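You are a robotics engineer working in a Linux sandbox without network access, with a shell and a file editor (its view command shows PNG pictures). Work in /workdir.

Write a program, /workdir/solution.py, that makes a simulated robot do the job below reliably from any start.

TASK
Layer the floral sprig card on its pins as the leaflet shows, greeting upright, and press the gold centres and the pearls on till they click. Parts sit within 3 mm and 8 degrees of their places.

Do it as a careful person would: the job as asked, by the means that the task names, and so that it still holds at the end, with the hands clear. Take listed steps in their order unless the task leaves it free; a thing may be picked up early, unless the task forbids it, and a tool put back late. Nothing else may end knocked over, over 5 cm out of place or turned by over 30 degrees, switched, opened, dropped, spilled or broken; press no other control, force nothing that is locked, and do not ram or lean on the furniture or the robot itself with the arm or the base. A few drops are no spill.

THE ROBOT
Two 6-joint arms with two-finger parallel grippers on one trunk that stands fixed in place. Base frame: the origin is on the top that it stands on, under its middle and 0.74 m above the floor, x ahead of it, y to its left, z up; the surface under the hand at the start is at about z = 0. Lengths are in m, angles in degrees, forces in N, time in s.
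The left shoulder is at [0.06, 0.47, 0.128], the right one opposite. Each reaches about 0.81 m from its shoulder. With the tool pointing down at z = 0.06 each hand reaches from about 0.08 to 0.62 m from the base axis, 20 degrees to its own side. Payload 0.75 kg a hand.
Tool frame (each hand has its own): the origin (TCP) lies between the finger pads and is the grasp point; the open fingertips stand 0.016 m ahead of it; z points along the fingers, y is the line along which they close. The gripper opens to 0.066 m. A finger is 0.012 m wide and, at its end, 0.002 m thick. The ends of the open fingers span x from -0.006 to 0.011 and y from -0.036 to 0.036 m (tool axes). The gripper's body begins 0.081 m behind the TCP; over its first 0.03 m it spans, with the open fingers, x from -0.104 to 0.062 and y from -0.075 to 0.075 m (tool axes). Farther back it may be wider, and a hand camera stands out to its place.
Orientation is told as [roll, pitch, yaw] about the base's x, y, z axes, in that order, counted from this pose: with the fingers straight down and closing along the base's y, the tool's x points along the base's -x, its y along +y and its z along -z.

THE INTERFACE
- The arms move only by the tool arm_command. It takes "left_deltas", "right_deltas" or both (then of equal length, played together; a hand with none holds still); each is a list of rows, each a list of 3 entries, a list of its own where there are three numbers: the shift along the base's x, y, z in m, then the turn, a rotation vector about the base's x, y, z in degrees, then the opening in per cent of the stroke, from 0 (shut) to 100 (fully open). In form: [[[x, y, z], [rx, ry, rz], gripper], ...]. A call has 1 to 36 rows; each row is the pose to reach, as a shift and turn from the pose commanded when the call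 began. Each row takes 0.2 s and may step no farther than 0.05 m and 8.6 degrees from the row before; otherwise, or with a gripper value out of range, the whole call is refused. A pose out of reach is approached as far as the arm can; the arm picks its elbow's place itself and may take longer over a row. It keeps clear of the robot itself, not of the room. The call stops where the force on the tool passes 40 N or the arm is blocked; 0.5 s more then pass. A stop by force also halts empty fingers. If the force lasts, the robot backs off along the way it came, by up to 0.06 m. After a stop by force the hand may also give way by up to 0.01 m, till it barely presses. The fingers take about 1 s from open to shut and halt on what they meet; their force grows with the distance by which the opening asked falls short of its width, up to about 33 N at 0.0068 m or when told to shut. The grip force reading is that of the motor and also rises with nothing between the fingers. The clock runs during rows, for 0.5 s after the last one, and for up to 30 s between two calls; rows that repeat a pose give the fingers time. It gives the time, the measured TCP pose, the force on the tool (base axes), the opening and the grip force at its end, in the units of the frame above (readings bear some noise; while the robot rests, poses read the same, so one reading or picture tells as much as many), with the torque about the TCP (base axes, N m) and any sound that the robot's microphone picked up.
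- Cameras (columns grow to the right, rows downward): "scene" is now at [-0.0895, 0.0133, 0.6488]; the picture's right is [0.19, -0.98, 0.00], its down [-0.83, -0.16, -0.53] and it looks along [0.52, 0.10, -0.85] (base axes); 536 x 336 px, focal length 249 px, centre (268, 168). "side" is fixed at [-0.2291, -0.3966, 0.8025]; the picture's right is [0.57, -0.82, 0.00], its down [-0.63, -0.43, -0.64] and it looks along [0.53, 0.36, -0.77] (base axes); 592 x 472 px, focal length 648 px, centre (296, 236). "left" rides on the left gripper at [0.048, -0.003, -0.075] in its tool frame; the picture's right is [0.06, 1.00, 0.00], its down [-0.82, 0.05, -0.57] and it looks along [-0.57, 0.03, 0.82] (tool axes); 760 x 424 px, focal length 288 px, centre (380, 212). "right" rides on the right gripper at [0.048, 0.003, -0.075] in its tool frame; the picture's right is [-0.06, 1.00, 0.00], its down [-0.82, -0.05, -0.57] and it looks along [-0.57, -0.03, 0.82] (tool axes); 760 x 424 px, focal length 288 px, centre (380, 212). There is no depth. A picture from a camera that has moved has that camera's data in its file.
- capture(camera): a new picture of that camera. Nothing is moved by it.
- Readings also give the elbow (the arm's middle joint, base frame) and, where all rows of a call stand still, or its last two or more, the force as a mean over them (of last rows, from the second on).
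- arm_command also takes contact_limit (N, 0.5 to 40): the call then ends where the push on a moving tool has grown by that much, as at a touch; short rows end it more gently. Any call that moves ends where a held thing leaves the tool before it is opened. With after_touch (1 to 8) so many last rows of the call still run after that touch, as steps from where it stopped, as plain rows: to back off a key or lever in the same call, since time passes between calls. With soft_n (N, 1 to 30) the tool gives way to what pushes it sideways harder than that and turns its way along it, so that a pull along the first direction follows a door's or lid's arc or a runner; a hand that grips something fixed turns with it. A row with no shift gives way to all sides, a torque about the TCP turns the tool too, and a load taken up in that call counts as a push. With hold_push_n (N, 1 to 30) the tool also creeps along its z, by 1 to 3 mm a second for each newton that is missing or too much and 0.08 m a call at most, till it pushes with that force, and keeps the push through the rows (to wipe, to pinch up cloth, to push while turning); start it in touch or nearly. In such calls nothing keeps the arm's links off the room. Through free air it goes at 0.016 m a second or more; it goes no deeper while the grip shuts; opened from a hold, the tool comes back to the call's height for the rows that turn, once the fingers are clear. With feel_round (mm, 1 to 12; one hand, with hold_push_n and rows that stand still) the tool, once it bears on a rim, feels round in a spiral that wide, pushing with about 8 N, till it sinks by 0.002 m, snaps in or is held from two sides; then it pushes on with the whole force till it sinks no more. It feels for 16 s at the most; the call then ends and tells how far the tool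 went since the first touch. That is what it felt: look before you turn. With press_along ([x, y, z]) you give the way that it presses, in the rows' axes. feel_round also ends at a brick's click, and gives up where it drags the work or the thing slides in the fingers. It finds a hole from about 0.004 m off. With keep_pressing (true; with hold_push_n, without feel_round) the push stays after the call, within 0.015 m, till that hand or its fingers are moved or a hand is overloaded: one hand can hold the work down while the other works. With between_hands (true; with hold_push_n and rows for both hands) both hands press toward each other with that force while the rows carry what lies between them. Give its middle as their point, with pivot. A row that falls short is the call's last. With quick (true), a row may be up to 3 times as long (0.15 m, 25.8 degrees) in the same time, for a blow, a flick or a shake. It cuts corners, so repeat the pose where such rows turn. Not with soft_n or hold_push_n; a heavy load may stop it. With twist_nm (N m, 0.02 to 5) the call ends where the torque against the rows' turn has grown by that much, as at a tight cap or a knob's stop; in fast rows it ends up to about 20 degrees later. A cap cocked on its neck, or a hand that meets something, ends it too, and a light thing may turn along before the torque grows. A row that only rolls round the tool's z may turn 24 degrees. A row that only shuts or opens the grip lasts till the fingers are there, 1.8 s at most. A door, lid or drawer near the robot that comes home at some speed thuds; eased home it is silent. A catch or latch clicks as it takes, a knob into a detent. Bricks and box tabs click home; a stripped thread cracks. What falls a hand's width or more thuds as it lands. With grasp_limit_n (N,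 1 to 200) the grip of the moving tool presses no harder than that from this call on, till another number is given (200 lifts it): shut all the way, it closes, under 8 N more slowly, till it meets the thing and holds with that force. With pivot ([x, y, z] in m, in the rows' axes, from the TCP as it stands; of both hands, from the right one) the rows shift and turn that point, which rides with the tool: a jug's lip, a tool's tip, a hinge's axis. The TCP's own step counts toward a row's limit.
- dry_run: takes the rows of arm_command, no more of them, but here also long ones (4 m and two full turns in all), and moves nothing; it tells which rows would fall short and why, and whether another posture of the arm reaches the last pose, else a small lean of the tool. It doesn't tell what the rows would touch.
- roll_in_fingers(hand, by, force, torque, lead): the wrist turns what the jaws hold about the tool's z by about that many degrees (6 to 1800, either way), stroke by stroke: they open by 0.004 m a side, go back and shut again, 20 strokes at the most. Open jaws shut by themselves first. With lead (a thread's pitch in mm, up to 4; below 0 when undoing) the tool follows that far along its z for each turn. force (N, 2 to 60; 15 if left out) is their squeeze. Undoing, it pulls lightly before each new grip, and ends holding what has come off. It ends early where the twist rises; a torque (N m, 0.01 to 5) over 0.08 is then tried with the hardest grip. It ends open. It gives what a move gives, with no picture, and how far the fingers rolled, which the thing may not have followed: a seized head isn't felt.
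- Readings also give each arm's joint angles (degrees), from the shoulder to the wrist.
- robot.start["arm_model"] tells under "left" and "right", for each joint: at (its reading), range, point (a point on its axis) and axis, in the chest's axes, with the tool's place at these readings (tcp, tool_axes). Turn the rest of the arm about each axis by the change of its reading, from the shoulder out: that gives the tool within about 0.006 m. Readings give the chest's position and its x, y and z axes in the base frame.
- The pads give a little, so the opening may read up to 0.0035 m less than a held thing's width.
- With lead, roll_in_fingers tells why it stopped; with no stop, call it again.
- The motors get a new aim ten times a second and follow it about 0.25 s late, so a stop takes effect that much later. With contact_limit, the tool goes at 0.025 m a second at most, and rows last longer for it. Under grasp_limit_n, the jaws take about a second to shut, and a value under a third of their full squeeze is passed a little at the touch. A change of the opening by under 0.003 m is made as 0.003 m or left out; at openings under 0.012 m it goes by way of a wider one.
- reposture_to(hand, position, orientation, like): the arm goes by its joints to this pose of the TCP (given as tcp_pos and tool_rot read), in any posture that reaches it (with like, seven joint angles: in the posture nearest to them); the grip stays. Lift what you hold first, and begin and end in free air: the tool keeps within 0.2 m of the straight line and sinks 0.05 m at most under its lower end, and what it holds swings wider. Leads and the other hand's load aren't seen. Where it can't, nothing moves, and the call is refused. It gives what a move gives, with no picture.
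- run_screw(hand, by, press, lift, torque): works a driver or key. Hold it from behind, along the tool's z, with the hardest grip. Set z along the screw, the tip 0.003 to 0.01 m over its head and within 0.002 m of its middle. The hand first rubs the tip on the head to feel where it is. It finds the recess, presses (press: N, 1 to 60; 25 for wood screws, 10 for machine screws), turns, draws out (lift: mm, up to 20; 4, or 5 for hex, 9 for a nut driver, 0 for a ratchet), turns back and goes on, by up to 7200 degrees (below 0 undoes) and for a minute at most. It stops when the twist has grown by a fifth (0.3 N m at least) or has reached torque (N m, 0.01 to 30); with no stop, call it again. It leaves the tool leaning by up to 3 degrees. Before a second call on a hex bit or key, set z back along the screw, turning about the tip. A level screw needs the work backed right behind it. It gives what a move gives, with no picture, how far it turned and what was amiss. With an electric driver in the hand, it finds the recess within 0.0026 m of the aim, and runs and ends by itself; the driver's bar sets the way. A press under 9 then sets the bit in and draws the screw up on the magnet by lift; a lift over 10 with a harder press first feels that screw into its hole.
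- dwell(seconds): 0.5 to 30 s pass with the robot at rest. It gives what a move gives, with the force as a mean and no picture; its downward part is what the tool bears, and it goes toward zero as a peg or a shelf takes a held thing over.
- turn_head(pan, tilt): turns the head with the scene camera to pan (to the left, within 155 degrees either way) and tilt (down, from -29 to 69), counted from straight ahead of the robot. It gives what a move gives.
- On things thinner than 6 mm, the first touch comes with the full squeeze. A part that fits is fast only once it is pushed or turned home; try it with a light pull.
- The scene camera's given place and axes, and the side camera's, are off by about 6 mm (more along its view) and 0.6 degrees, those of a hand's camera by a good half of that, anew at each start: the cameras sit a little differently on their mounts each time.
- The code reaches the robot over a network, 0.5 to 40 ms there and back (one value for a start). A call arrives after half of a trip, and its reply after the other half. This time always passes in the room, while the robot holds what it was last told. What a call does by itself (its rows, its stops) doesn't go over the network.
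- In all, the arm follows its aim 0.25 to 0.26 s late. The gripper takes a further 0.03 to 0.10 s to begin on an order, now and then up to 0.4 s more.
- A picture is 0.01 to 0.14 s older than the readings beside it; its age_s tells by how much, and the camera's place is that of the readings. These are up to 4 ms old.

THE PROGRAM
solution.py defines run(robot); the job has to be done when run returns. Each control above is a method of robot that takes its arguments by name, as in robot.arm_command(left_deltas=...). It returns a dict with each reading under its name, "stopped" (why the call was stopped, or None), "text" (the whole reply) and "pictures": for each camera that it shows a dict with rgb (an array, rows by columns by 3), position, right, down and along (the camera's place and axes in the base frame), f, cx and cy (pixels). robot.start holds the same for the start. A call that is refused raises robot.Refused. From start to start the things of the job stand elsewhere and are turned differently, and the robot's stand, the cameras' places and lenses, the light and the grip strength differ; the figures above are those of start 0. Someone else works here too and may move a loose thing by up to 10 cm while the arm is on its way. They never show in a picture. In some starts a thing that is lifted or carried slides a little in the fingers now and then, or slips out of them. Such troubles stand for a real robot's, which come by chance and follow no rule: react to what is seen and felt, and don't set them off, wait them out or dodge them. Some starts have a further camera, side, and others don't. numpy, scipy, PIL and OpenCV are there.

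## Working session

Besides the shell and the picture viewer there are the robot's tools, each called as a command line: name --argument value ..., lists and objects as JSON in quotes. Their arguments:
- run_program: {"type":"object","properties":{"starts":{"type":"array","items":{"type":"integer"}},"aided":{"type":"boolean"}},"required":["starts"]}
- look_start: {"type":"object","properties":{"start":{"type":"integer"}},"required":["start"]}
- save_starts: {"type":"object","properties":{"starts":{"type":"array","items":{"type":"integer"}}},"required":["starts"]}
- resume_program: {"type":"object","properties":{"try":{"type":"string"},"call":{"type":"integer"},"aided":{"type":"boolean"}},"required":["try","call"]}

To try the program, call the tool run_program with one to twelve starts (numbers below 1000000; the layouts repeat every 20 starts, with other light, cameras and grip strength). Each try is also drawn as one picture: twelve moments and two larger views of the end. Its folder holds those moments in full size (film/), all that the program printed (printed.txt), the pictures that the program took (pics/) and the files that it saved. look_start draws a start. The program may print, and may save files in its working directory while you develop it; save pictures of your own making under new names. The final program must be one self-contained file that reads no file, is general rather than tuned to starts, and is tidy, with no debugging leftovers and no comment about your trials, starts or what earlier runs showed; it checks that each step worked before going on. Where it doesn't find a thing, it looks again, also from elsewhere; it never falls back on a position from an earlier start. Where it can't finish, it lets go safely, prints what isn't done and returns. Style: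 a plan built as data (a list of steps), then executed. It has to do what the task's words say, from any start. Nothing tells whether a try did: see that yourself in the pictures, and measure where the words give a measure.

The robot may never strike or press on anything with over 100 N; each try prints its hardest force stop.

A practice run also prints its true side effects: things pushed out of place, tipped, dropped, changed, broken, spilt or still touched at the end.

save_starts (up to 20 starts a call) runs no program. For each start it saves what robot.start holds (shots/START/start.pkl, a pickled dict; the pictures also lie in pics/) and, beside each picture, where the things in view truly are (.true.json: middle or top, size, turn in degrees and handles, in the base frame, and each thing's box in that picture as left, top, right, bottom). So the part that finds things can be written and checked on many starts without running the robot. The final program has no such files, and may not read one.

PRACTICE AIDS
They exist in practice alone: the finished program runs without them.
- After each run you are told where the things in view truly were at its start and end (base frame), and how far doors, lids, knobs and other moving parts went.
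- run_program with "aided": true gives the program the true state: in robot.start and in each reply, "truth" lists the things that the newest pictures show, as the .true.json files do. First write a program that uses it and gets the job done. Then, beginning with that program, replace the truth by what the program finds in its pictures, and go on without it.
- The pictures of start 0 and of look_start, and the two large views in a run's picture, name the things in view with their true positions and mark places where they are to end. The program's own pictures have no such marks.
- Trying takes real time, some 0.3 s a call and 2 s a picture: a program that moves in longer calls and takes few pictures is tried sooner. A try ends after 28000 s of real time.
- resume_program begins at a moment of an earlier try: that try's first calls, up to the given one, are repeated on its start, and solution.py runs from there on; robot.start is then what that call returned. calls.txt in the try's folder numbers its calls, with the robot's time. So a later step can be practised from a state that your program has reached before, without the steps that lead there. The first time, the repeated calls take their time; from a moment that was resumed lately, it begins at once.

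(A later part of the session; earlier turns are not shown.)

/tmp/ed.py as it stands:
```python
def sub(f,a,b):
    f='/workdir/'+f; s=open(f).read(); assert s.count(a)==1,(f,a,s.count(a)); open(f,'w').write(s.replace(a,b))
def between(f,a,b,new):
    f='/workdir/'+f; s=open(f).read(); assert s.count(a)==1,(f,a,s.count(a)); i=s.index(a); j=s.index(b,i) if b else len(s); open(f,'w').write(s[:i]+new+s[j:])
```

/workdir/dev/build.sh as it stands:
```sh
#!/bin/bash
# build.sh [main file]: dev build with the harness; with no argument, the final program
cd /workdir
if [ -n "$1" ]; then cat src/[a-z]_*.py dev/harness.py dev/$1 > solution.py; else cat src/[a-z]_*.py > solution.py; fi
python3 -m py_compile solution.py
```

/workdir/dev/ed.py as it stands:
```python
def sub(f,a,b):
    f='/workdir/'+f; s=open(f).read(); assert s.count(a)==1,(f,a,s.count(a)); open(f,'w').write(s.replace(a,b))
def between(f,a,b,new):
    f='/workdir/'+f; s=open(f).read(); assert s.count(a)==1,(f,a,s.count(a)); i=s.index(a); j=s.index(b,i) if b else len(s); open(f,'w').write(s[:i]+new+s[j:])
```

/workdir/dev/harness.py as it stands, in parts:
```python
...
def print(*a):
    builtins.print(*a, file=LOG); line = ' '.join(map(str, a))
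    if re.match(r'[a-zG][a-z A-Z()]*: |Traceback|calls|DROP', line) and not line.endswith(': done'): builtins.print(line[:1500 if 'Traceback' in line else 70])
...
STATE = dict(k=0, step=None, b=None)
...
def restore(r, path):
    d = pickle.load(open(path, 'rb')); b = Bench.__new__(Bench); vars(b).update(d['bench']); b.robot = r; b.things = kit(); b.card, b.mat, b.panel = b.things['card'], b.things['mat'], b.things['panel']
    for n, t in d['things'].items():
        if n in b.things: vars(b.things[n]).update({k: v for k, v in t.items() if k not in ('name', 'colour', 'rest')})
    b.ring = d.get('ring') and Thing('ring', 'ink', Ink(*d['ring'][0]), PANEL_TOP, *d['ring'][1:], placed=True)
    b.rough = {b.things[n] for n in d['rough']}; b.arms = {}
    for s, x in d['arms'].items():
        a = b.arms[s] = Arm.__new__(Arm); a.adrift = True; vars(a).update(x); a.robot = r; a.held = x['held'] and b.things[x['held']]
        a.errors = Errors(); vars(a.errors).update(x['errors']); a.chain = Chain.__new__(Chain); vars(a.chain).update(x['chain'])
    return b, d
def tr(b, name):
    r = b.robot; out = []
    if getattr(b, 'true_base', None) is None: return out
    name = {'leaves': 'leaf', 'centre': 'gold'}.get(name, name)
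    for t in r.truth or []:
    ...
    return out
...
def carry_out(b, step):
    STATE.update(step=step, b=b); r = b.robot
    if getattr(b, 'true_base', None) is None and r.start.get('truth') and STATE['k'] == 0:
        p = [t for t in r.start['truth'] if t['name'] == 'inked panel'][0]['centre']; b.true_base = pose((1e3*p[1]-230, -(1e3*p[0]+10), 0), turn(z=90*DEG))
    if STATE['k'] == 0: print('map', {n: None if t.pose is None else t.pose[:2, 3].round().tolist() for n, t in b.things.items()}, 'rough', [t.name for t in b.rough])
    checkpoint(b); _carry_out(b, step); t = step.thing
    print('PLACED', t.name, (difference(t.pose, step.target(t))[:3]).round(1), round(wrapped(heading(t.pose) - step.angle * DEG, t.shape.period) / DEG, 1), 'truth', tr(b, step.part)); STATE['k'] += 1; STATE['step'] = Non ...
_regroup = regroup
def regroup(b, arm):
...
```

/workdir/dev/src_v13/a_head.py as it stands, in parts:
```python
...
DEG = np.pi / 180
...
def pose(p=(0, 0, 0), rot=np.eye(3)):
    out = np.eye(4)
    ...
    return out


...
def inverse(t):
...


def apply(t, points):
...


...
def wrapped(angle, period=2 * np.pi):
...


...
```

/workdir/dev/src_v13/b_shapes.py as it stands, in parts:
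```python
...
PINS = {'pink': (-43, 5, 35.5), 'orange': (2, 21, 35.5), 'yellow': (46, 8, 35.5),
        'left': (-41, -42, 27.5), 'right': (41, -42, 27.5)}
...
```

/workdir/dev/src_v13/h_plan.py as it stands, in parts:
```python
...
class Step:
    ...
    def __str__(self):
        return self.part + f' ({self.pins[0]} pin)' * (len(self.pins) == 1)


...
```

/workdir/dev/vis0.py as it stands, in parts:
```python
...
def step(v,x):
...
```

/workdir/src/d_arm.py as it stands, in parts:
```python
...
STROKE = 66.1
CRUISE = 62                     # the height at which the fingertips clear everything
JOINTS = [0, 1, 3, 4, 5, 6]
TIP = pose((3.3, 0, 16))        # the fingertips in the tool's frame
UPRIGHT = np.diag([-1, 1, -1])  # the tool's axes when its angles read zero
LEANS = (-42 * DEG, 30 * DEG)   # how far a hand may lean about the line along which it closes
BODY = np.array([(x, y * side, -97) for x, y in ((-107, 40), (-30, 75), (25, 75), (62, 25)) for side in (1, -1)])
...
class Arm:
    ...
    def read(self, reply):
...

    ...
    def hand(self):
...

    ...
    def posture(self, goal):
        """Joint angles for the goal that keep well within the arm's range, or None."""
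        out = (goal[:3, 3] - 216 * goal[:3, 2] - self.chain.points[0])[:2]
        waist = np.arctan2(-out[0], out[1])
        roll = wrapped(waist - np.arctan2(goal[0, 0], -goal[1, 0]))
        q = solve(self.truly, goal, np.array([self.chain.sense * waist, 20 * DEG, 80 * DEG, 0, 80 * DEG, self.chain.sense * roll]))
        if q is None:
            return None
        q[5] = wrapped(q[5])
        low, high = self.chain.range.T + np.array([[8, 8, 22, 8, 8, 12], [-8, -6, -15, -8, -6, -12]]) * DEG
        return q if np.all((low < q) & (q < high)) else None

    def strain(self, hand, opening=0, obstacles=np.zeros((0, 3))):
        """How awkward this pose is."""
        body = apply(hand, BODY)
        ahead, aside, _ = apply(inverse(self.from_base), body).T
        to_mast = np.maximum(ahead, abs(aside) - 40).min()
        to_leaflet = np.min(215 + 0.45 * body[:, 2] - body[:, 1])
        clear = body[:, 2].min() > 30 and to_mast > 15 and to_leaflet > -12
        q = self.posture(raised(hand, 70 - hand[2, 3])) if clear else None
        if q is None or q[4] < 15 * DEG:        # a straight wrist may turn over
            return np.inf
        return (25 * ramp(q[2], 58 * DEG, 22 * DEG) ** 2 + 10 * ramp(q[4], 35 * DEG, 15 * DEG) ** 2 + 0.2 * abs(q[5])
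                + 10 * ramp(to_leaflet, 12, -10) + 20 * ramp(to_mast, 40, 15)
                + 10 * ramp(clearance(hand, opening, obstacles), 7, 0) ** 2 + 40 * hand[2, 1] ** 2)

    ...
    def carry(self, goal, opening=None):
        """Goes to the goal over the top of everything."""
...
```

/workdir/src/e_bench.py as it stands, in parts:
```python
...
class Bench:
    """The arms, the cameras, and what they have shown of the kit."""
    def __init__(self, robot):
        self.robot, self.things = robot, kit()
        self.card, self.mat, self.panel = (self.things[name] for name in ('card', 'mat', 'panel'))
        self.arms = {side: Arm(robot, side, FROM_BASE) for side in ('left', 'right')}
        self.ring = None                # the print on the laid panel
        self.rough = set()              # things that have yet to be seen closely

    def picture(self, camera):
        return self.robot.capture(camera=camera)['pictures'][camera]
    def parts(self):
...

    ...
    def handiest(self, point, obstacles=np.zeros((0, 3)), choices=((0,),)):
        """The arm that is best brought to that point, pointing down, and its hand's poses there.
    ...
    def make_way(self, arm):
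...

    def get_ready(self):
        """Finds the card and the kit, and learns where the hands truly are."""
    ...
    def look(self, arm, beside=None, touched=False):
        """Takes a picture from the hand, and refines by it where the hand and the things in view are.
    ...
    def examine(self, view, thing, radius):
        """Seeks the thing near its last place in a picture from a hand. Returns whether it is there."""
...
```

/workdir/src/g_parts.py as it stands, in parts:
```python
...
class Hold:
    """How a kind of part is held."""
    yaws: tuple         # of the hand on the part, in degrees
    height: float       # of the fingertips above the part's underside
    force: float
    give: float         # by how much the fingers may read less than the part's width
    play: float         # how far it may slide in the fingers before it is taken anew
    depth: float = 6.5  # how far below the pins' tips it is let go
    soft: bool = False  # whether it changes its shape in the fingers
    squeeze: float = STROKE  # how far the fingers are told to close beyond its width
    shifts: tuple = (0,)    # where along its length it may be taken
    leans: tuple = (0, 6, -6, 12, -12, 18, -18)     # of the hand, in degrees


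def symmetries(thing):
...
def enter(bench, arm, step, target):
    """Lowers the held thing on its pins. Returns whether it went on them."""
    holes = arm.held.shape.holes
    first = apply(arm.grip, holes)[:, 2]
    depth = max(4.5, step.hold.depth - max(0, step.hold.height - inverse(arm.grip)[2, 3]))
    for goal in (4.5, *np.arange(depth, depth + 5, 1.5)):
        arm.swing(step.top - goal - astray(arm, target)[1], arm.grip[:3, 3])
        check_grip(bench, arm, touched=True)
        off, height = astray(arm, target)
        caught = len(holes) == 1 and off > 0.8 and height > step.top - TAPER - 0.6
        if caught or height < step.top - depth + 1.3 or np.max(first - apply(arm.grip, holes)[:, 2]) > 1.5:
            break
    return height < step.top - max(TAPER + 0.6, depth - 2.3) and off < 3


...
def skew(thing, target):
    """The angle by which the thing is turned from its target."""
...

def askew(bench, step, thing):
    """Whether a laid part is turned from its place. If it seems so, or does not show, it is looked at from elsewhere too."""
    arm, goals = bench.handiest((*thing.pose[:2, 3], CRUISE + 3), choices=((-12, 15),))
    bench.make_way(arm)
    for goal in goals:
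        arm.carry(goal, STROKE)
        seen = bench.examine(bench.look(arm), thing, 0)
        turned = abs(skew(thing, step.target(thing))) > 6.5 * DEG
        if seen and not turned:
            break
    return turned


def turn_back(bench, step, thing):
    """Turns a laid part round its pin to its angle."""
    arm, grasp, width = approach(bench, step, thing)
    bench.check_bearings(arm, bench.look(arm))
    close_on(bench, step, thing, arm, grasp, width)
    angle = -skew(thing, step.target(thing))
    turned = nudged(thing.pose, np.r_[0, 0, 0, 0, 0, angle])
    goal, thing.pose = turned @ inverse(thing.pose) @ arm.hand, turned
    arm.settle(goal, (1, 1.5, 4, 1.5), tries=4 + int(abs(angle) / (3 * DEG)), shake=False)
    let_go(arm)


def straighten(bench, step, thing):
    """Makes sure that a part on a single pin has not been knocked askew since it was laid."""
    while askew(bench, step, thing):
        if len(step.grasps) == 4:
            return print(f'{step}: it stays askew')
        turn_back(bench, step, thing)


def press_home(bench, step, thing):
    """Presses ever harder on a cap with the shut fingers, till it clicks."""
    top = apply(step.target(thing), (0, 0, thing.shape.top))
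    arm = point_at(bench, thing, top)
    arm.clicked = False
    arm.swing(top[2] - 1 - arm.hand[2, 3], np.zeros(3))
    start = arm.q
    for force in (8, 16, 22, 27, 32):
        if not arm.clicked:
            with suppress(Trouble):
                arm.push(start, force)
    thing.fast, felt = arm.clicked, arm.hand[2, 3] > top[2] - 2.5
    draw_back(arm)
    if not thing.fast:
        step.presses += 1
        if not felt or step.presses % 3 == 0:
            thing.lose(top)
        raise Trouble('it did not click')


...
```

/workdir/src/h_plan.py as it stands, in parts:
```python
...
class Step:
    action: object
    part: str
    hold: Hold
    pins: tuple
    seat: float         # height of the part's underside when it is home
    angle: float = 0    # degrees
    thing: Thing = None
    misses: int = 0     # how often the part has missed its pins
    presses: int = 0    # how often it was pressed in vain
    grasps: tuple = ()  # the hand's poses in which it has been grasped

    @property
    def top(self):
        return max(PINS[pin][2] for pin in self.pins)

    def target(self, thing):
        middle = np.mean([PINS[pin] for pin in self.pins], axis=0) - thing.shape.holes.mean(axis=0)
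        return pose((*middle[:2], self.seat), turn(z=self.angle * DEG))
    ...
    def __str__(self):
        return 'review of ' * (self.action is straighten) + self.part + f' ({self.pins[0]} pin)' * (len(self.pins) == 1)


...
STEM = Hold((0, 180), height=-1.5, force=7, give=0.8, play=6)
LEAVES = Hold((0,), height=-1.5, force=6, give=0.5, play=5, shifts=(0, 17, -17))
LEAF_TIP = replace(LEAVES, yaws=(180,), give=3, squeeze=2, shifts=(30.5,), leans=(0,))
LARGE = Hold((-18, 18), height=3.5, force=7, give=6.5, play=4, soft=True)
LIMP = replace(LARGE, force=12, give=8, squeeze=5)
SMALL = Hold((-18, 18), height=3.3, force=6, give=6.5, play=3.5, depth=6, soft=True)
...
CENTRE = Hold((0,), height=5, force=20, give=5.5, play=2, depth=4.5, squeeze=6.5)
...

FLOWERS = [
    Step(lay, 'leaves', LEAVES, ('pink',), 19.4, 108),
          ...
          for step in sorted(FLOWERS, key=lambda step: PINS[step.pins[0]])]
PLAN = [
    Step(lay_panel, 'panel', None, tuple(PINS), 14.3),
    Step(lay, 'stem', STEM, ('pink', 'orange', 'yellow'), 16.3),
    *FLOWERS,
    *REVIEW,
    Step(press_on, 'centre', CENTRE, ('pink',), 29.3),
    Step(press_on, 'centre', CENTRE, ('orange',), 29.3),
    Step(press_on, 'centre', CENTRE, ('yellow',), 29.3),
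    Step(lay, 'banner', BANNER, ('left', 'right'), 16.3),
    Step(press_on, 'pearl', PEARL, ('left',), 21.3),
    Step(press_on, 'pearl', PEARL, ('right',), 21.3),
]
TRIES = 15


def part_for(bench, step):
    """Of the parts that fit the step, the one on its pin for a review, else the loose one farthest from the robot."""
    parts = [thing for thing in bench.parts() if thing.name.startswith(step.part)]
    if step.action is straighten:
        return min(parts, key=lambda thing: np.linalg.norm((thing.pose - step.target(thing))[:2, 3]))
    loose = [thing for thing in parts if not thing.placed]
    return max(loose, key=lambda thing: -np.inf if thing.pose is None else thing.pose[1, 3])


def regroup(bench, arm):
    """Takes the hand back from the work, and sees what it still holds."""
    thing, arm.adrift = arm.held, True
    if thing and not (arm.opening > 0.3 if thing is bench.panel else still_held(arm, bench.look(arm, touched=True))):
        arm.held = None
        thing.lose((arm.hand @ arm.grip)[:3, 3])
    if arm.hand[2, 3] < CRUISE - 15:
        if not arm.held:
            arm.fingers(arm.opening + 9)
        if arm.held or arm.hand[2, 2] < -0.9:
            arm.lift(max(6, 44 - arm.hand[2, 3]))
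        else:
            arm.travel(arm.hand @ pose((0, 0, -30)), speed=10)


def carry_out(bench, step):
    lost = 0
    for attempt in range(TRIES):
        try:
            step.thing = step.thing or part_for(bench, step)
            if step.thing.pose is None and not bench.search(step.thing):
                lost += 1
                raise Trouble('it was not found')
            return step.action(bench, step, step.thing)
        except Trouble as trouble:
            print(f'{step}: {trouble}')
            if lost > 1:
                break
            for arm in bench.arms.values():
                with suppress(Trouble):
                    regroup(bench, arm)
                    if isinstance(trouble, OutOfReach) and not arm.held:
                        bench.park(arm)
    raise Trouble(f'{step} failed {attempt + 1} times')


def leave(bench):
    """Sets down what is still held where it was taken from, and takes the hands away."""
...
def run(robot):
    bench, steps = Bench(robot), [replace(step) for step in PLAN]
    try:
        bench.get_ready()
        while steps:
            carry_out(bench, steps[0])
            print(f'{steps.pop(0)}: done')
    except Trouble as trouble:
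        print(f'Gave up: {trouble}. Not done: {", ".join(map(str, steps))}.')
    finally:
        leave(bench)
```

```bash
cd /workdir; rm -rf /tmp/src_v14; cp -r src /tmp/src_v14; cat > /tmp/p1.py <<'EOF'
exec(open('/tmp/ed.py').read())
sub('src/d_arm.py', "JOINTS = [0, 1, 3, 4, 5, 6]\n", "JOINTS = [0, 1, 3, 4, 5, 6]\nHAND_LENGTH = 216               # from the wrist to the fingertips\n")
sub('src/d_arm.py', "goal[:3, 3] - 216 * goal[:3, 2]", "goal[:3, 3] - HAND_LENGTH * goal[:3, 2]")
sub('src/d_arm.py', """        ahead, aside, _ = apply(inverse(self.from_base), body).T
        to_mast = np.maximum(ahead, abs(aside) - 40).min()
""", """        ahead, aside, _ = apply(inverse(self.from_base) @ hand, [*BODY, (0, 0, -HAND_LENGTH)]).T
        *corners, wrist = np.maximum(ahead, abs(aside) - 40)
        to_mast = min(*corners, wrist - 70)
""")
sub('src/g_parts.py', "caught = len(holes) == 1 and off > 0.8 and", "caught = step.hold.soft and off > 0.8 and")
sub('src/g_parts.py', """     # of the hand, in degrees
""", """     # of the hand, in degrees
    on_pin: 'Hold' = None   # how it is held to turn it on its pin, if not in the same way
""")
between('src/g_parts.py', "def askew(bench, step, thing):", "def turn_back(", '''def askew(bench, pin, layers):
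    """The layers on a pin that are turned from their places. If one seems so, or does not show, a second look decides."""
    arm, goals = bench.handiest((*PINS[pin][:2], CRUISE + 3), choices=((-12, 15),))
    bench.make_way(arm)
    for goal in goals:
        arm.carry(goal, STROKE)
        view = bench.look(arm)
        seen = [bench.examine(view, layer.thing, 0) for layer in reversed(layers)]
        turned = [layer for layer in layers if abs(skew(layer.thing, layer.target(layer.thing))) > 5.5 * DEG]
        if all(seen) and not turned:
            break
    return turned


''')
sub('src/g_parts.py', '''    """Turns a laid part round its pin to its angle."""
''', '''    """Turns a laid part round its pin to its angle."""
    step.hold, step.turns = step.hold.on_pin or step.hold, step.turns + 1
''')
between('src/g_parts.py', "def straighten(bench, step, thing):", "def press_home(", '''def straighten(bench, step, _):
    """Turns back the layers on a pin that were knocked askew after they were laid. Each may drag the others along."""
    layers = [layer for layer in bench.done if layer.pins == step.pins and layer.thing.placed]
    while turned := askew(bench, *step.pins, layers):
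        layer = min(turned, key=lambda layer: layer.turns)
        if layer.turns == 4:
            return print(f'Still askew: {", ".join(map(str, turned))}.')
        turn_back(bench, layer, layer.thing)


''')
sub('src/e_bench.py', """        self.rough = set()              # things that have yet to be seen closely
""", """        self.rough = set()              # things that have yet to be seen closely
        self.done = []                  # the steps that have been carried out
""")
sub('src/h_plan.py', """    hold: Hold
    pins: tuple
    seat: float         # height""", """    hold: Hold
    pins: tuple
    seat: float = None  # height""")
sub('src/h_plan.py', """    grasps: tuple = ()  #""", """    turns: int = 0      # how often it was turned back to its angle
    grasps: tuple = ()  #""")
sub('src/h_plan.py', "return 'review of ' * (self.action is straighten) + self.part + ", "return self.part + ")
sub('src/h_plan.py', """LEAF_TIP = replace(LEAVES, yaws=(180,), give=3, squeeze=2, shifts=(30.5,), leans=(0,))
""", "")
sub('src/h_plan.py', """LEAVES = Hold((0,), height=-1.5, force=6, give=0.5, play=5, shifts=(0, 17, -17))
""", """LEAF_TIP = Hold((180,), height=-1.5, force=6, give=3, play=5, squeeze=2, shifts=(30.5,), leans=(0,))
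LEAVES = Hold((0,), height=-1.5, force=6, give=0.5, play=5, shifts=(0, 17, -17), on_pin=LEAF_TIP)
""")
between('src/h_plan.py', "FLOWERS = [", "    Step(press_on, 'centre', CENTRE, ('pink',)", """PLAN = [
    Step(lay_panel, 'panel', None, tuple(PINS), 14.3),
    Step(lay, 'stem', STEM, ('pink', 'orange', 'yellow'), 16.3),
    Step(lay, 'leaves', LEAVES, ('pink',), 19.4, 108),
    Step(lay, 'leaves', LEAVES, ('orange',), 19.4, 82),
    Step(lay, 'leaves', LEAVES, ('yellow',), 19.4, 64.6),
    Step(lay, 'large pink', LIMP, ('pink',), 21.9, 0),
    Step(lay, 'large orange', LIMP, ('orange',), 21.9, 18),
    Step(lay, 'large yellow', LARGE, ('yellow',), 21.9, 36),
    Step(lay, 'small pink', SMALL, ('pink',), 25.6, 36),
    Step(lay, 'small orange', SMALL, ('orange',), 25.6, 54),
    Step(lay, 'small yellow', SMALL, ('yellow',), 25.6, 0),
    Step(straighten, 'angles of the layers', None, ('pink',)),
    Step(straighten, 'angles of the layers', None, ('orange',)),
    Step(straighten, 'angles of the layers', None, ('yellow',)),
""")
between('src/h_plan.py', "def part_for(bench, step):", "def regroup(", '''def part_for(bench, step):
    """Of the loose parts that fit the step, the one farthest from the robot; None if the step takes no part."""
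    loose = [thing for thing in bench.parts() if thing.name.startswith(step.part) and not thing.placed]
    return max(loose, key=lambda thing: -np.inf if thing.pose is None else thing.pose[1, 3], default=None)


''')
sub('src/h_plan.py', "if step.thing.pose is None and not", "if step.thing and step.thing.pose is None and not")
sub('src/h_plan.py', """            print(f'{steps.pop(0)}: done')
""", """            bench.done.append(steps.pop(0))
            print(f'{bench.done[-1]}: done')
""")
sub('dev/harness.py', "    print('PLACED', t.name,", "    if t: print('PLACED', t.name,")
sub('dev/harness.py', "'truth', tr(b, step.part)); STATE['k'] += 1", "'truth', tr(b, step.part))\n    STATE['k'] += 1")
sub('dev/harness.py', "b.rough = {b.things[n] for n in d['rough']}; b.arms = {}", "b.rough = {b.things[n] for n in d['rough']}; b.arms = {}; b.done = []")
EOF
python3 /tmp/p1.py
cat > dev/twist.py <<'EOF'
# staged knocks, for practising the review
import random
FLOWERS = PLAN[2:11]
def true_skews(b):
    T = b.robot.truth or []; out = {}
    for s in FLOWERS:
        name = 'leaf' if s.part == 'leaves' else s.part
        c = [t for t in T if name in t['name']]
        if name == 'leaf':
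            at = [t for t in c if np.hypot(*(apply(b.true_base, 1e3 * np.array(t['centre']))[:2] - PINS[s.pins[0]][:2])) < 15]
            c = at
        if c: out[s.part[:2] + s.pins[0][0]] = round(float(wrapped(c[0]['yaw'] + 90 - s.angle, 180 if name == 'leaf' else 72)))
    return out
def key(s): return s.part[:2] + s.pins[0][0]
_askew = askew
def askew(b, pin, layers):
    out = _askew(b, pin, layers); T = true_skews(b)
    print('REVIEW', pin, [key(s) for s in out], 'est', [round(skew(s.thing, s.target(s.thing)) / DEG, 1) for s in layers], 'true', [T.get(key(s)) for s in layers], 'call', b.robot.n); return out
def main(r):
    rng = random.Random(str(r.start['left_tcp_pos']) + SEED)
    b = Bench(r)
    try:
        b.get_ready()
        for s in PLAN[:11]: s = replace(s); carry_out(b, s); b.done.append(s)
        beliefs = {t: t.pose for t in b.parts()}
        for pin in ('pink', 'orange', 'yellow'):
            s = rng.choices([s for s in b.done if s.pins == (pin,)], (2, 1, 1))[0]; by = rng.choice([-1, 1]) * rng.uniform(10, 25)
            s = replace(s, angle=s.angle + by); STATE['step'] = s; t = s.thing
            try: turn_back(b, s, t); b.look(b.arms['right' if abs(b.arms['right'].hand[0, 3]) < 150 else 'left'])
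            except Trouble as e:
                print('STAGING', e)
                for arm in b.arms.values():
                    with suppress(Trouble): regroup(b, arm)
            print('STAGED', key(s), round(by, 1), true_skews(b))
        for t, p in beliefs.items(): t.pose = p
        for s in PLAN[11:14]: carry_out(b, replace(s))
        builtins.print('after', list(true_skews(b).values()), 'turns', [s.turns for s in b.done[2:]])
        for s in PLAN[14:]: carry_out(b, replace(s))
    finally: leave(b)
SEED = 'b'
EOF
dev/build.sh && python3 dev/lint.py; diff -r /tmp/src_v14 src | head -150; grep -n "class Thing" -B2 -A16 src/b_shapes.py
```

```text
undefined self in top
unused globals set()
unused attrs set()
unknown attrs set()
lines 2090 long []
diff -r /tmp/src_v14/d_arm.py src/d_arm.py
6a7
> HAND_LENGTH = 216               # from the wrist to the fingertips
181c182
<         out = (goal[:3, 3] - 216 * goal[:3, 2] - self.chain.points[0])[:2]
---
>         out = (goal[:3, 3] - HAND_LENGTH * goal[:3, 2] - self.chain.points[0])[:2]
194,195c195,197
<         ahead, aside, _ = apply(inverse(self.from_base), body).T
<         to_mast = np.maximum(ahead, abs(aside) - 40).min()
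---
>         ahead, aside, _ = apply(inverse(self.from_base) @ hand, [*BODY, (0, 0, -HAND_LENGTH)]).T
>         *corners, wrist = np.maximum(ahead, abs(aside) - 40)
>         to_mast = min(*corners, wrist - 70)
diff -r /tmp/src_v14/e_bench.py src/e_bench.py
26a27
>         self.done = []                  # the steps that have been carried out
diff -r /tmp/src_v14/g_parts.py src/g_parts.py
21a22
>     on_pin: 'Hold' = None   # how it is held to turn it on its pin, if not in the same way
244c245
<         caught = len(holes) == 1 and off > 0.8 and height > step.top - TAPER - 0.6
---
>         caught = step.hold.soft and off > 0.8 and height > step.top - TAPER - 0.6
352,354c353,355
< def askew(bench, step, thing):
<     """Whether a laid part is turned from its place. If it seems so, or does not show, it is looked at from elsewhere too."""
<     arm, goals = bench.handiest((*thing.pose[:2, 3], CRUISE + 3), choices=((-12, 15),))
---
> def askew(bench, pin, layers):
>     """The layers on a pin that are turned from their places. If one seems so, or does not show, a second look decides."""
>     arm, goals = bench.handiest((*PINS[pin][:2], CRUISE + 3), choices=((-12, 15),))
358,360c359,362
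<         seen = bench.examine(bench.look(arm), thing, 0)
<         turned = abs(skew(thing, step.target(thing))) > 6.5 * DEG
<         if seen and not turned:
---
>         view = bench.look(arm)
>         seen = [bench.examine(view, layer.thing, 0) for layer in reversed(layers)]
>         turned = [layer for layer in layers if abs(skew(layer.thing, layer.target(layer.thing))) > 5.5 * DEG]
>         if all(seen) and not turned:
366a369
>     step.hold, step.turns = step.hold.on_pin or step.hold, step.turns + 1
377,382c380,387
< def straighten(bench, step, thing):
<     """Makes sure that a part on a single pin has not been knocked askew since it was laid."""
<     while askew(bench, step, thing):
<         if len(step.grasps) == 4:
<             return print(f'{step}: it stays askew')
<         turn_back(bench, step, thing)
---
> def straighten(bench, step, _):
>     """Turns back the layers on a pin that were knocked askew after they were laid. Each may drag the others along."""
>     layers = [layer for layer in bench.done if layer.pins == step.pins and layer.thing.placed]
>     while turned := askew(bench, *step.pins, layers):
>         layer = min(turned, key=lambda layer: layer.turns)
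>         if layer.turns == 4:
>             return print(f'Still askew: {", ".join(map(str, turned))}.')
>         turn_back(bench, layer, layer.thing)
diff -r /tmp/src_v14/h_plan.py src/h_plan.py
11c11
<     seat: float         # height of the part's underside when it is home
---
>     seat: float = None  # height of the part's underside when it is home
15a16
>     turns: int = 0      # how often it was turned back to its angle
35c36
<         return 'review of ' * (self.action is straighten) + self.part + f' ({self.pins[0]} pin)' * (len(self.pins) == 1)
---
>         return self.part + f' ({self.pins[0]} pin)' * (len(self.pins) == 1)
41,42c42,43
< LEAVES = Hold((0,), height=-1.5, force=6, give=0.5, play=5, shifts=(0, 17, -17))
< LEAF_TIP = replace(LEAVES, yaws=(180,), give=3, squeeze=2, shifts=(30.5,), leans=(0,))
---
> LEAF_TIP = Hold((180,), height=-1.5, force=6, give=3, play=5, squeeze=2, shifts=(30.5,), leans=(0,))
> LEAVES = Hold((0,), height=-1.5, force=6, give=0.5, play=5, shifts=(0, 17, -17), on_pin=LEAF_TIP)
50c51,53
< FLOWERS = [
---
> PLAN = [
>     Step(lay_panel, 'panel', None, tuple(PINS), 14.3),
>     Step(lay, 'stem', STEM, ('pink', 'orange', 'yellow'), 16.3),
60,67c63,65
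< ]
< REVIEW = [replace(step, action=straighten, hold=LEAF_TIP if step.hold is LEAVES else step.hold)
<           for step in sorted(FLOWERS, key=lambda step: PINS[step.pins[0]])]
< PLAN = [
<     Step(lay_panel, 'panel', None, tuple(PINS), 14.3),
<     Step(lay, 'stem', STEM, ('pink', 'orange', 'yellow'), 16.3),
<     *FLOWERS,
<     *REVIEW,
---
>     Step(straighten, 'angles of the layers', None, ('pink',)),
>     Step(straighten, 'angles of the layers', None, ('orange',)),
>     Step(straighten, 'angles of the layers', None, ('yellow',)),
79,84c77,79
<     """Of the parts that fit the step, the one on its pin for a review, else the loose one farthest from the robot."""
<     parts = [thing for thing in bench.parts() if thing.name.startswith(step.part)]
<     if step.action is straighten:
<         return min(parts, key=lambda thing: np.linalg.norm((thing.pose - step.target(thing))[:2, 3]))
<     loose = [thing for thing in parts if not thing.placed]
<     return max(loose, key=lambda thing: -np.inf if thing.pose is None else thing.pose[1, 3])
---
>     """Of the loose parts that fit the step, the one farthest from the robot; None if the step takes no part."""
>     loose = [thing for thing in bench.parts() if thing.name.startswith(step.part) and not thing.placed]
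>     return max(loose, key=lambda thing: -np.inf if thing.pose is None else thing.pose[1, 3], default=None)
107c102
<             if step.thing.pose is None and not bench.search(step.thing):
---
>             if step.thing and step.thing.pose is None and not bench.search(step.thing):
140c135,136
<             print(f'{steps.pop(0)}: done')
---
>             bench.done.append(steps.pop(0))
>             print(f'{bench.done[-1]}: done')
166-
167-@dataclass(eq=False)
168:class Thing:
169-    name: str
170-    colour: str
171-    shape: object
172-    rest: float                 # height of its underside where it is laid out
173-    pose: np.ndarray = None     # None while its place is unknown
174-    doubt: np.ndarray = None    # covariance of the pose
175-    stand: np.ndarray = None    # points on top of the stand that it was laid out on
176-    trail: tuple = ()           # where it has been, the latest place first
177-    slack: tuple = (0, 0)       # how far its height (mm) and its lean (degrees) may be off
178-    placed: bool = False
179-    fast: bool = False          # whether it has clicked home
180-
181-    @property
182-    def summit(self):
183-        return self.pose[2, 3] + self.shape.top
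184-
```

```bash
cd /workdir; cat > /tmp/p2.py <<'EOF'
exec(open('/tmp/ed.py').read())
sub('src/g_parts.py', """        layer = min(turned, key=lambda layer: layer.turns)
        if layer.turns == 4:
            return print(f'Still askew: {", ".join(map(str, turned))}.')
        turn_back(bench, layer, layer.thing)
""", """        lowest = next((layer for layer in turned if layer.turns < 4), None)
        if lowest is None:
            return print(f'Still askew: {", ".join(map(str, turned))}.')
        turn_back(bench, lowest, lowest.thing)
""")
EOF
python3 /tmp/p2.py; dev/build.sh twist.py
```

```text
(no output)
```

run_program --starts '[420,421,422,423,424,425,427,428]' --aided true

```text
start 420: the program ran to its end; ended at 1228 s after 969 calls; force stops 0; side effects: none; picture: runs/068_start420/film.png
truly, at the start (base frame, m): inked panel middle [0.198, 0.22, 0.024], turned -90.0 degrees; sprig stem middle [0.325, 0.223, 0.023], turned -90.0 degrees; leaf pair middle [0.343, -0.305, 0.022], turned -90.0 degrees; large pink blossom middle [0.255, -0.227, 0.026], turned -90.0 degrees; small pink blossom middle [0.167, -0.156, 0.025], turned -90.0 degrees; leaf pair middle [0.255, -0.305, 0.022], turned -90.0 degrees; large orange blossom middle [0.167, -0.227, 0.026], turned -90.0 degrees; small orange blossom middle [0.343, -0.156, 0.025], turned -90.0 degrees; leaf pair middle [0.167, -0.305, 0.022], turned -90.0 degrees; large yellow blossom middle [0.343, -0.227, 0.026], turned -90.0 degrees; small yellow blossom middle [0.255, -0.156, 0.025], turned -90.0 degrees; greeting banner middle [0.366, -0.01, 0.025], turned -90.0 degrees; gold flower centre middle [0.355, -0.097, 0.016], turned 70.0 degrees; gold flower centre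 middle [0.387, -0.114, 0.016], turned -179.0 degrees; gold flower centre middle [0.31, -0.01, 0.016], turned -90.0 degrees; white pearl middle [0.38, 0.124, 0.015], turned 123.0 degrees
truly, at the end (base frame, m): inked panel middle [0.208, -0.011, 0.015], turned -91.0 degrees; sprig stem middle [0.209, -0.011, 0.018], turned -91.0 degrees; leaf pair middle [0.213, 0.032, 0.02], turned -165.0 degrees; large pink blossom middle [0.213, 0.031, 0.026], turned -91.0 degrees; small pink blossom middle [0.214, 0.031, 0.029], turned -59.0 degrees; leaf pair middle [0.229, -0.013, 0.02], turned 174.0 degrees; large orange blossom middle [0.23, -0.014, 0.026], turned -71.0 degrees; small orange blossom middle [0.23, -0.014, 0.029], turned -39.0 degrees; leaf pair middle [0.216, -0.057, 0.02], turned -30.0 degrees; large yellow blossom middle [0.216, -0.057, 0.026], turned -51.0 degrees; small yellow blossom middle [0.216, -0.058, 0.029], turned -91.0 degrees; greeting banner middle [0.166, -0.012, 0.019], turned -90.0 degrees; gold flower centre middle [0.229, -0.013, 0.036], turned 150.0 degrees; gold flower centre middle [0.213, 0.032, 0.036], turned 84.0 degrees; gold flower centre middle [0.216, -0.057, 0.036], turned -107.0 degrees; white pearl middle [0.166, 0.03, 0.027], turned 143.0 degrees
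after [-3, 2, -5, -1, 1, 3, -5, -3, -1] turns [0, 1, 1, 1, 1, 1, 0, 0, 3]
centre (orange pin): it is not where it was
calls 969 pics 213 real 2224 cpu 62

start 421: the program ran to its end; ended at 1021 s after 835 calls; force stops 0; side effects: none; picture: runs/068_start421/film.png
truly, at the start (base frame, m): inked panel middle [0.198, 0.22, 0.024], turned -90.0 degrees; sprig stem middle [0.325, 0.223, 0.023], turned -90.0 degrees; leaf pair middle [0.343, -0.305, 0.022], turned -90.0 degrees; large pink blossom middle [0.255, -0.227, 0.026], turned -90.0 degrees; small pink blossom middle [0.167, -0.156, 0.025], turned -90.0 degrees; leaf pair middle [0.255, -0.305, 0.022], turned -90.0 degrees; large orange blossom middle [0.167, -0.227, 0.026], turned -90.0 degrees; small orange blossom middle [0.343, -0.156, 0.025], turned -90.0 degrees; leaf pair middle [0.167, -0.305, 0.022], turned -90.0 degrees; large yellow blossom middle [0.343, -0.227, 0.026], turned -90.0 degrees; small yellow blossom middle [0.255, -0.156, 0.025], turned -90.0 degrees; greeting banner middle [0.366, -0.01, 0.025], turned -90.0 degrees; gold flower centre middle [0.385, 0.162, 0.016], turned 162.0 degrees; gold flower centre middle [0.31, 0.04, 0.016], turned -90.0 degrees; gold flower centre middle [0.31, -0.01, 0.016], turned -90.0 degrees; white pearl middle [0.31, -0.06, 0.015], turned -90.0 degrees
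truly, at the end (base frame, m): inked panel middle [0.207, -0.011, 0.015], turned -91.0 degrees; sprig stem middle [0.208, -0.01, 0.018], turned -90.0 degrees; leaf pair middle [0.211, 0.032, 0.02], turned -166.0 degrees; large pink blossom middle [0.212, 0.031, 0.026], turned -95.0 degrees; small pink blossom middle [0.211, 0.032, 0.029], turned -131.0 degrees; leaf pair middle [0.228, -0.013, 0.02], turned 172.0 degrees; large orange blossom middle [0.228, -0.014, 0.026], turned -71.0 degrees; small orange blossom middle [0.227, -0.014, 0.029], turned -109.0 degrees; leaf pair middle [0.215, -0.057, 0.02], turned -25.0 degrees; large yellow blossom middle [0.215, -0.058, 0.026], turned -54.0 degrees; small yellow blossom middle [0.215, -0.058, 0.029], turned -90.0 degrees; greeting banner middle [0.164, -0.011, 0.019], turned -90.0 degrees; gold flower centre middle [0.212, 0.032, 0.036], turned 171.0 degrees; gold flower centre middle [0.215, -0.057, 0.036], turned -127.0 degrees; gold flower centre middle [0.228, -0.013, 0.036], turned -68.0 degrees; white pearl middle [0.165, -0.052, 0.027], turned -86.0 degrees
panel: it missed its pin
angles of the layers (pink pin): the left arm was stopped: stopped in 
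after [-3, 0, 0, -5, 1, 0, -4, -1, 0] turns [1, 0, 0, 0, 1, 0, 0, 0, 1]
calls 835 pics 188 real 1797 cpu 47

start 422: the program ran to its end; ended at 1193 s after 968 calls; force stops 0; side effects: none; picture: runs/068_start422/film.png
truly, at the start (base frame, m): inked panel middle [0.248, 0.27, 0.024], turned -90.0 degrees; sprig stem middle [0.375, 0.273, 0.023], turned -90.0 degrees; leaf pair middle [0.393, -0.255, 0.022], turned -90.0 degrees; large pink blossom middle [0.305, -0.177, 0.026], turned -90.0 degrees; small pink blossom middle [0.217, -0.106, 0.025], turned -90.0 degrees; leaf pair middle [0.305, -0.255, 0.022], turned -90.0 degrees; large orange blossom middle [0.217, -0.177, 0.026], turned -90.0 degrees; small orange blossom middle [0.393, -0.106, 0.025], turned -90.0 degrees; leaf pair middle [0.217, -0.255, 0.022], turned -90.0 degrees; large yellow blossom middle [0.393, -0.177, 0.026], turned -90.0 degrees; small yellow blossom middle [0.305, -0.106, 0.025], turned -90.0 degrees; greeting banner middle [0.416, 0.04, 0.025], turned -90.0 degrees; gold flower centre middle [0.428, 0.217, 0.016], turned 35.0 degrees; gold flower centre middle [0.428, 0.182, 0.016], turned -104.0 degrees; gold flower centre middle [0.36, 0.04, 0.016], turned -90.0 degrees; white pearl middle [0.435, -0.185, 0.015], turned 33.0 degrees
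truly, at the end (base frame, m): inked panel middle [0.257, 0.04, 0.015], turned -90.0 degrees; sprig stem middle [0.258, 0.041, 0.018], turned -91.0 degrees; leaf pair middle [0.263, 0.083, 0.02], turned 17.0 degrees; large pink blossom middle [0.263, 0.082, 0.026], turned -92.0 degrees; small pink blossom middle [0.262, 0.083, 0.029], turned -124.0 degrees; leaf pair middle [0.279, 0.038, 0.02], turned -10.0 degrees; large orange blossom middle [0.277, 0.038, 0.026], turned -145.0 degrees; small orange blossom middle [0.279, 0.038, 0.029], turned -35.0 degrees; leaf pair middle [0.265, -0.005, 0.02], turned -30.0 degrees; large yellow blossom middle [0.266, -0.007, 0.026], turned -55.0 degrees; small yellow blossom middle [0.265, -0.006, 0.029], turned -93.0 degrees; greeting banner middle [0.215, 0.041, 0.019], turned -90.0 degrees; gold flower centre middle [0.262, 0.084, 0.036], turned 56.0 degrees; gold flower centre middle [0.278, 0.039, 0.036], turned -141.0 degrees; gold flower centre middle [0.265, -0.005, 0.036], turned -126.0 degrees; white pearl middle [0.215, 0.082, 0.027], turned 14.0 degrees
large pink (pink pin): it missed its pins
large pink (pink pin): it has to be taken anew
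large orange (orange pin): it missed its pins
angles of the layers (yellow pin): something is in the way
after [-1, -2, -5, -2, -1, -1, 2, 1, -3] turns [0, 0, 3, 1, 1, 1, 0, 1, 0]
calls 968 pics 209 real 2250 cpu 60

start 423: the program ran to its end; ended at 1224 s after 955 calls; force stops 0; side effects: none; picture: runs/068_start423/film.png
truly, at the start (base frame, m): inked panel middle [0.198, 0.22, 0.024], turned -90.0 degrees; sprig stem middle [0.325, 0.223, 0.023], turned -90.0 degrees; leaf pair middle [0.343, -0.305, 0.022], turned -90.0 degrees; large pink blossom middle [0.255, -0.227, 0.026], turned -90.0 degrees; small pink blossom middle [0.167, -0.156, 0.025], turned -90.0 degrees; leaf pair middle [0.255, -0.305, 0.022], turned -90.0 degrees; large orange blossom middle [0.167, -0.227, 0.026], turned -90.0 degrees; small orange blossom middle [0.343, -0.156, 0.025], turned -90.0 degrees; leaf pair middle [0.167, -0.305, 0.022], turned -90.0 degrees; large yellow blossom middle [0.343, -0.227, 0.026], turned -90.0 degrees; small yellow blossom middle [0.255, -0.156, 0.025], turned -90.0 degrees; greeting banner middle [0.366, -0.01, 0.025], turned -90.0 degrees; gold flower centre middle [0.31, 0.09, 0.016], turned -90.0 degrees; gold flower centre middle [0.367, 0.114, 0.016], turned 158.0 degrees; gold flower centre middle [0.364, -0.09, 0.016], turned 161.0 degrees; white pearl middle [0.384, -0.061, 0.015], turned 115.0 degrees
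truly, at the end (base frame, m): inked panel middle [0.207, -0.011, 0.015], turned -91.0 degrees; sprig stem middle [0.208, -0.01, 0.018], turned -90.0 degrees; leaf pair middle [0.212, 0.032, 0.02], turned -162.0 degrees; large pink blossom middle [0.213, 0.031, 0.026], turned -90.0 degrees; small pink blossom middle [0.212, 0.032, 0.029], turned -128.0 degrees; leaf pair middle [0.227, -0.012, 0.02], turned 167.0 degrees; large orange blossom middle [0.228, -0.014, 0.026], turned -72.0 degrees; small orange blossom middle [0.228, -0.013, 0.029], turned -107.0 degrees; leaf pair middle [0.215, -0.057, 0.02], turned -26.0 degrees; large yellow blossom middle [0.215, -0.057, 0.026], turned -55.0 degrees; small yellow blossom middle [0.215, -0.057, 0.029], turned -92.0 degrees; greeting banner middle [0.165, -0.011, 0.019], turned -90.0 degrees; gold flower centre middle [0.215, -0.056, 0.036], turned -127.0 degrees; gold flower centre middle [0.212, 0.033, 0.036], turned -124.0 degrees; gold flower centre middle [0.228, -0.012, 0.036], turned 147.0 degrees; white pearl middle [0.165, 0.031, 0.027], turned 16.0 degrees
angles of the layers (orange pin): the right arm was stopped: stopped 
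after [0, -5, -1, -1, 0, -1, -2, 1, -2] turns [1, 1, 0, 1, 1, 1, 0, 2, 0]
pearl (right pin): it is not where it was
calls 955 pics 205 real 2198 cpu 64

start 424: the program ran to its end; ended at 1164 s after 911 calls; force stops 0; side effects: none; picture: runs/068_start424/film.png
truly, at the start (base frame, m): inked panel middle [0.248, 0.27, 0.024], turned -90.0 degrees; sprig stem middle [0.375, 0.273, 0.023], turned -90.0 degrees; leaf pair middle [0.393, -0.255, 0.022], turned -90.0 degrees; large pink blossom middle [0.305, -0.177, 0.026], turned -90.0 degrees; small pink blossom middle [0.217, -0.106, 0.025], turned -90.0 degrees; leaf pair middle [0.305, -0.255, 0.022], turned -90.0 degrees; large orange blossom middle [0.217, -0.177, 0.026], turned -90.0 degrees; small orange blossom middle [0.393, -0.106, 0.025], turned -90.0 degrees; leaf pair middle [0.217, -0.255, 0.022], turned -90.0 degrees; large yellow blossom middle [0.393, -0.177, 0.026], turned -90.0 degrees; small yellow blossom middle [0.305, -0.106, 0.025], turned -90.0 degrees; greeting banner middle [0.416, 0.04, 0.025], turned -90.0 degrees; gold flower centre middle [0.423, 0.183, 0.016], turned 65.0 degrees; gold flower centre middle [0.438, -0.103, 0.016], turned 100.0 degrees; gold flower centre middle [0.412, 0.15, 0.016], turned -116.0 degrees; white pearl middle [0.357, 0.007, 0.015], turned -170.0 degrees
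truly, at the end (base frame, m): inked panel middle [0.258, 0.039, 0.015], turned -91.0 degrees; sprig stem middle [0.258, 0.04, 0.018], turned -90.0 degrees; leaf pair middle [0.263, 0.082, 0.02], turned 16.0 degrees; large pink blossom middle [0.263, 0.081, 0.026], turned -86.0 degrees; small pink blossom middle [0.263, 0.082, 0.029], turned -49.0 degrees; leaf pair middle [0.279, 0.037, 0.02], turned -11.0 degrees; large orange blossom middle [0.279, 0.036, 0.026], turned -73.0 degrees; small orange blossom middle [0.278, 0.037, 0.029], turned -111.0 degrees; leaf pair middle [0.265, -0.006, 0.02], turned 155.0 degrees; large yellow blossom middle [0.266, -0.007, 0.026], turned -57.0 degrees; small yellow blossom middle [0.266, -0.007, 0.029], turned -20.0 degrees; greeting banner middle [0.215, 0.04, 0.019], turned -90.0 degrees; gold flower centre middle [0.278, 0.038, 0.036], turned 68.0 degrees; gold flower centre middle [0.262, 0.083, 0.036], turned 117.0 degrees; gold flower centre middle [0.265, -0.006, 0.036], turned -133.0 degrees; white pearl middle [0.215, -0.001, 0.027], turned -124.0 degrees
large pink (pink pin): it missed its pins
after [-2, -3, -1, 4, -1, -3, 4, -3, -2] turns [1, 0, 1, 0, 1, 0, 0, 0, 0]
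calls 911 pics 202 real 2002 cpu 52

start 425: the program ran to its end; ended at 1159 s after 906 calls; force stops 0; side effects: none; picture: runs/068_start425/film.png
truly, at the start (base frame, m): inked panel middle [0.298, 0.22, 0.024], turned -90.0 degrees; sprig stem middle [0.425, 0.223, 0.023], turned -90.0 degrees; leaf pair middle [0.443, -0.305, 0.022], turned -90.0 degrees; large pink blossom middle [0.355, -0.227, 0.026], turned -90.0 degrees; small pink blossom middle [0.267, -0.156, 0.025], turned -90.0 degrees; leaf pair middle [0.355, -0.305, 0.022], turned -90.0 degrees; large orange blossom middle [0.267, -0.227, 0.026], turned -90.0 degrees; small orange blossom middle [0.443, -0.156, 0.025], turned -90.0 degrees; leaf pair middle [0.267, -0.305, 0.022], turned -90.0 degrees; large yellow blossom middle [0.443, -0.227, 0.026], turned -90.0 degrees; small yellow blossom middle [0.355, -0.156, 0.025], turned -90.0 degrees; greeting banner middle [0.466, -0.01, 0.025], turned -90.0 degrees; gold flower centre middle [0.476, 0.102, 0.016], turned 167.0 degrees; gold flower centre middle [0.41, 0.04, 0.016], turned -90.0 degrees; gold flower centre middle [0.41, -0.01, 0.016], turned -90.0 degrees; white pearl middle [0.471, -0.108, 0.015], turned 172.0 degrees
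truly, at the end (base frame, m): inked panel middle [0.307, -0.01, 0.015], turned -90.0 degrees; sprig stem middle [0.308, -0.01, 0.018], turned -90.0 degrees; leaf pair middle [0.312, 0.033, 0.02], turned -161.0 degrees; large pink blossom middle [0.312, 0.032, 0.026], turned -89.0 degrees; small pink blossom middle [0.313, 0.032, 0.029], turned -53.0 degrees; leaf pair middle [0.328, -0.012, 0.02], turned 174.0 degrees; large orange blossom middle [0.327, -0.013, 0.026], turned -144.0 degrees; small orange blossom middle [0.327, -0.012, 0.029], turned 178.0 degrees; leaf pair middle [0.315, -0.056, 0.02], turned 153.0 degrees; large yellow blossom middle [0.316, -0.057, 0.026], turned -53.0 degrees; small yellow blossom middle [0.314, -0.056, 0.029], turned -158.0 degrees; greeting banner middle [0.265, -0.011, 0.019], turned -90.0 degrees; gold flower centre middle [0.312, 0.033, 0.036], turned -130.0 degrees; gold flower centre middle [0.315, -0.056, 0.036], turned -126.0 degrees; gold flower centre middle [0.328, -0.012, 0.036], turned -107.0 degrees; white pearl middle [0.265, 0.031, 0.027], turned 174.0 degrees
after [1, 2, -2, 1, 0, 1, 0, -2, 4] turns [1, 2, 0, 0, 0, 1, 0, 0, 0]
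calls 906 pics 197 real 1965 cpu 57

start 427: the program ran to its end; ended at 1080 s after 870 calls; force stops 0; side effects: none; picture: runs/068_start427/film.png
truly, at the start (base frame, m): inked panel middle [0.248, 0.27, 0.024], turned -90.0 degrees; sprig stem middle [0.375, 0.273, 0.023], turned -90.0 degrees; leaf pair middle [0.393, -0.255, 0.022], turned -90.0 degrees; large pink blossom middle [0.305, -0.177, 0.026], turned -90.0 degrees; small pink blossom middle [0.217, -0.106, 0.025], turned -90.0 degrees; leaf pair middle [0.305, -0.255, 0.022], turned -90.0 degrees; large orange blossom middle [0.217, -0.177, 0.026], turned -90.0 degrees; small orange blossom middle [0.393, -0.106, 0.025], turned -90.0 degrees; leaf pair middle [0.217, -0.255, 0.022], turned -90.0 degrees; large yellow blossom middle [0.393, -0.177, 0.026], turned -90.0 degrees; small yellow blossom middle [0.305, -0.106, 0.025], turned -90.0 degrees; greeting banner middle [0.416, 0.04, 0.025], turned -90.0 degrees; gold flower centre middle [0.426, 0.154, 0.016], turned -171.0 degrees; gold flower centre middle [0.376, 0.005, 0.016], turned 119.0 degrees; gold flower centre middle [0.398, -0.04, 0.016], turned -2.0 degrees; white pearl middle [0.428, -0.089, 0.015], turned 160.0 degrees
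truly, at the end (base frame, m): inked panel middle [0.257, 0.039, 0.015], turned -90.0 degrees; sprig stem middle [0.258, 0.04, 0.018], turned -90.0 degrees; leaf pair middle [0.262, 0.082, 0.02], turned 15.0 degrees; large pink blossom middle [0.262, 0.081, 0.026], turned -91.0 degrees; small pink blossom middle [0.263, 0.082, 0.029], turned -51.0 degrees; leaf pair middle [0.278, 0.038, 0.02], turned -9.0 degrees; large orange blossom middle [0.279, 0.037, 0.026], turned -72.0 degrees; small orange blossom middle [0.278, 0.037, 0.029], turned -110.0 degrees; leaf pair middle [0.266, -0.006, 0.02], turned 152.0 degrees; large yellow blossom middle [0.266, -0.007, 0.026], turned -55.0 degrees; small yellow blossom middle [0.265, -0.007, 0.029], turned -89.0 degrees; greeting banner middle [0.215, 0.04, 0.019], turned -90.0 degrees; gold flower centre middle [0.262, 0.083, 0.036], turned -107.0 degrees; gold flower centre middle [0.265, -0.006, 0.036], turned 81.0 degrees; gold flower centre middle [0.278, 0.038, 0.036], turned 63.0 degrees; white pearl middle [0.215, -0.001, 0.027], turned 164.0 degrees
large pink (pink pin): it missed its pins
after [-3, -1, -3, 0, 0, -1, 3, -2, 1] turns [0, 0, 0, 0, 1, 0, 1, 0, 1]
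calls 870 pics 192 real 1976 cpu 51

start 428: the program ran to its end; ended at 1256 s after 1016 calls; force stops 0; side effects: none; picture: runs/068_start428/film.png
truly, at the start (base frame, m): inked panel middle [0.148, 0.22, 0.024], turned -90.0 degrees; sprig stem middle [0.275, 0.223, 0.023], turned -90.0 degrees; leaf pair middle [0.293, -0.305, 0.022], turned -90.0 degrees; large pink blossom middle [0.205, -0.227, 0.026], turned -90.0 degrees; small pink blossom middle [0.117, -0.156, 0.025], turned -90.0 degrees; leaf pair middle [0.205, -0.305, 0.022], turned -90.0 degrees; large orange blossom middle [0.117, -0.227, 0.026], turned -90.0 degrees; small orange blossom middle [0.293, -0.156, 0.025], turned -90.0 degrees; leaf pair middle [0.117, -0.305, 0.022], turned -90.0 degrees; large yellow blossom middle [0.293, -0.227, 0.026], turned -90.0 degrees; small yellow blossom middle [0.205, -0.156, 0.025], turned -90.0 degrees; greeting banner middle [0.316, -0.01, 0.025], turned -90.0 degrees; gold flower centre middle [0.26, 0.09, 0.016], turned -90.0 degrees; gold flower centre middle [0.314, 0.077, 0.016], turned -137.0 degrees; gold flower centre middle [0.326, -0.098, 0.016], turned 10.0 degrees; white pearl middle [0.334, -0.05, 0.015], turned 33.0 degrees
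truly, at the end (base frame, m): inked panel middle [0.158, -0.01, 0.015], turned -90.0 degrees; sprig stem middle [0.158, -0.009, 0.018], turned -90.0 degrees; leaf pair middle [0.162, 0.032, 0.02], turned -161.0 degrees; large pink blossom middle [0.163, 0.031, 0.026], turned -90.0 degrees; small pink blossom middle [0.163, 0.032, 0.029], turned -53.0 degrees; leaf pair middle [0.179, -0.012, 0.02], turned 172.0 degrees; large orange blossom middle [0.18, -0.013, 0.026], turned -74.0 degrees; small orange blossom middle [0.18, -0.013, 0.029], turned -36.0 degrees; leaf pair middle [0.166, -0.056, 0.02], turned -29.0 degrees; large yellow blossom middle [0.166, -0.057, 0.026], turned -56.0 degrees; small yellow blossom middle [0.166, -0.057, 0.029], turned -90.0 degrees; greeting banner middle [0.116, -0.011, 0.019], turned -90.0 degrees; gold flower centre middle [0.166, -0.056, 0.036], turned -106.0 degrees; gold flower centre middle [0.179, -0.012, 0.036], turned -119.0 degrees; gold flower centre middle [0.163, 0.033, 0.036], turned 15.0 degrees; white pearl middle [0.116, -0.051, 0.027], turned -6.0 degrees
angles of the layers (pink pin): the fingers missed it, or tipped it
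after [1, 0, -4, 0, -3, -2, 1, 0, 0] turns [1, 1, 0, 1, 0, 2, 2, 1, 2]
calls 1016 pics 218 real 2516 cpu 53
```

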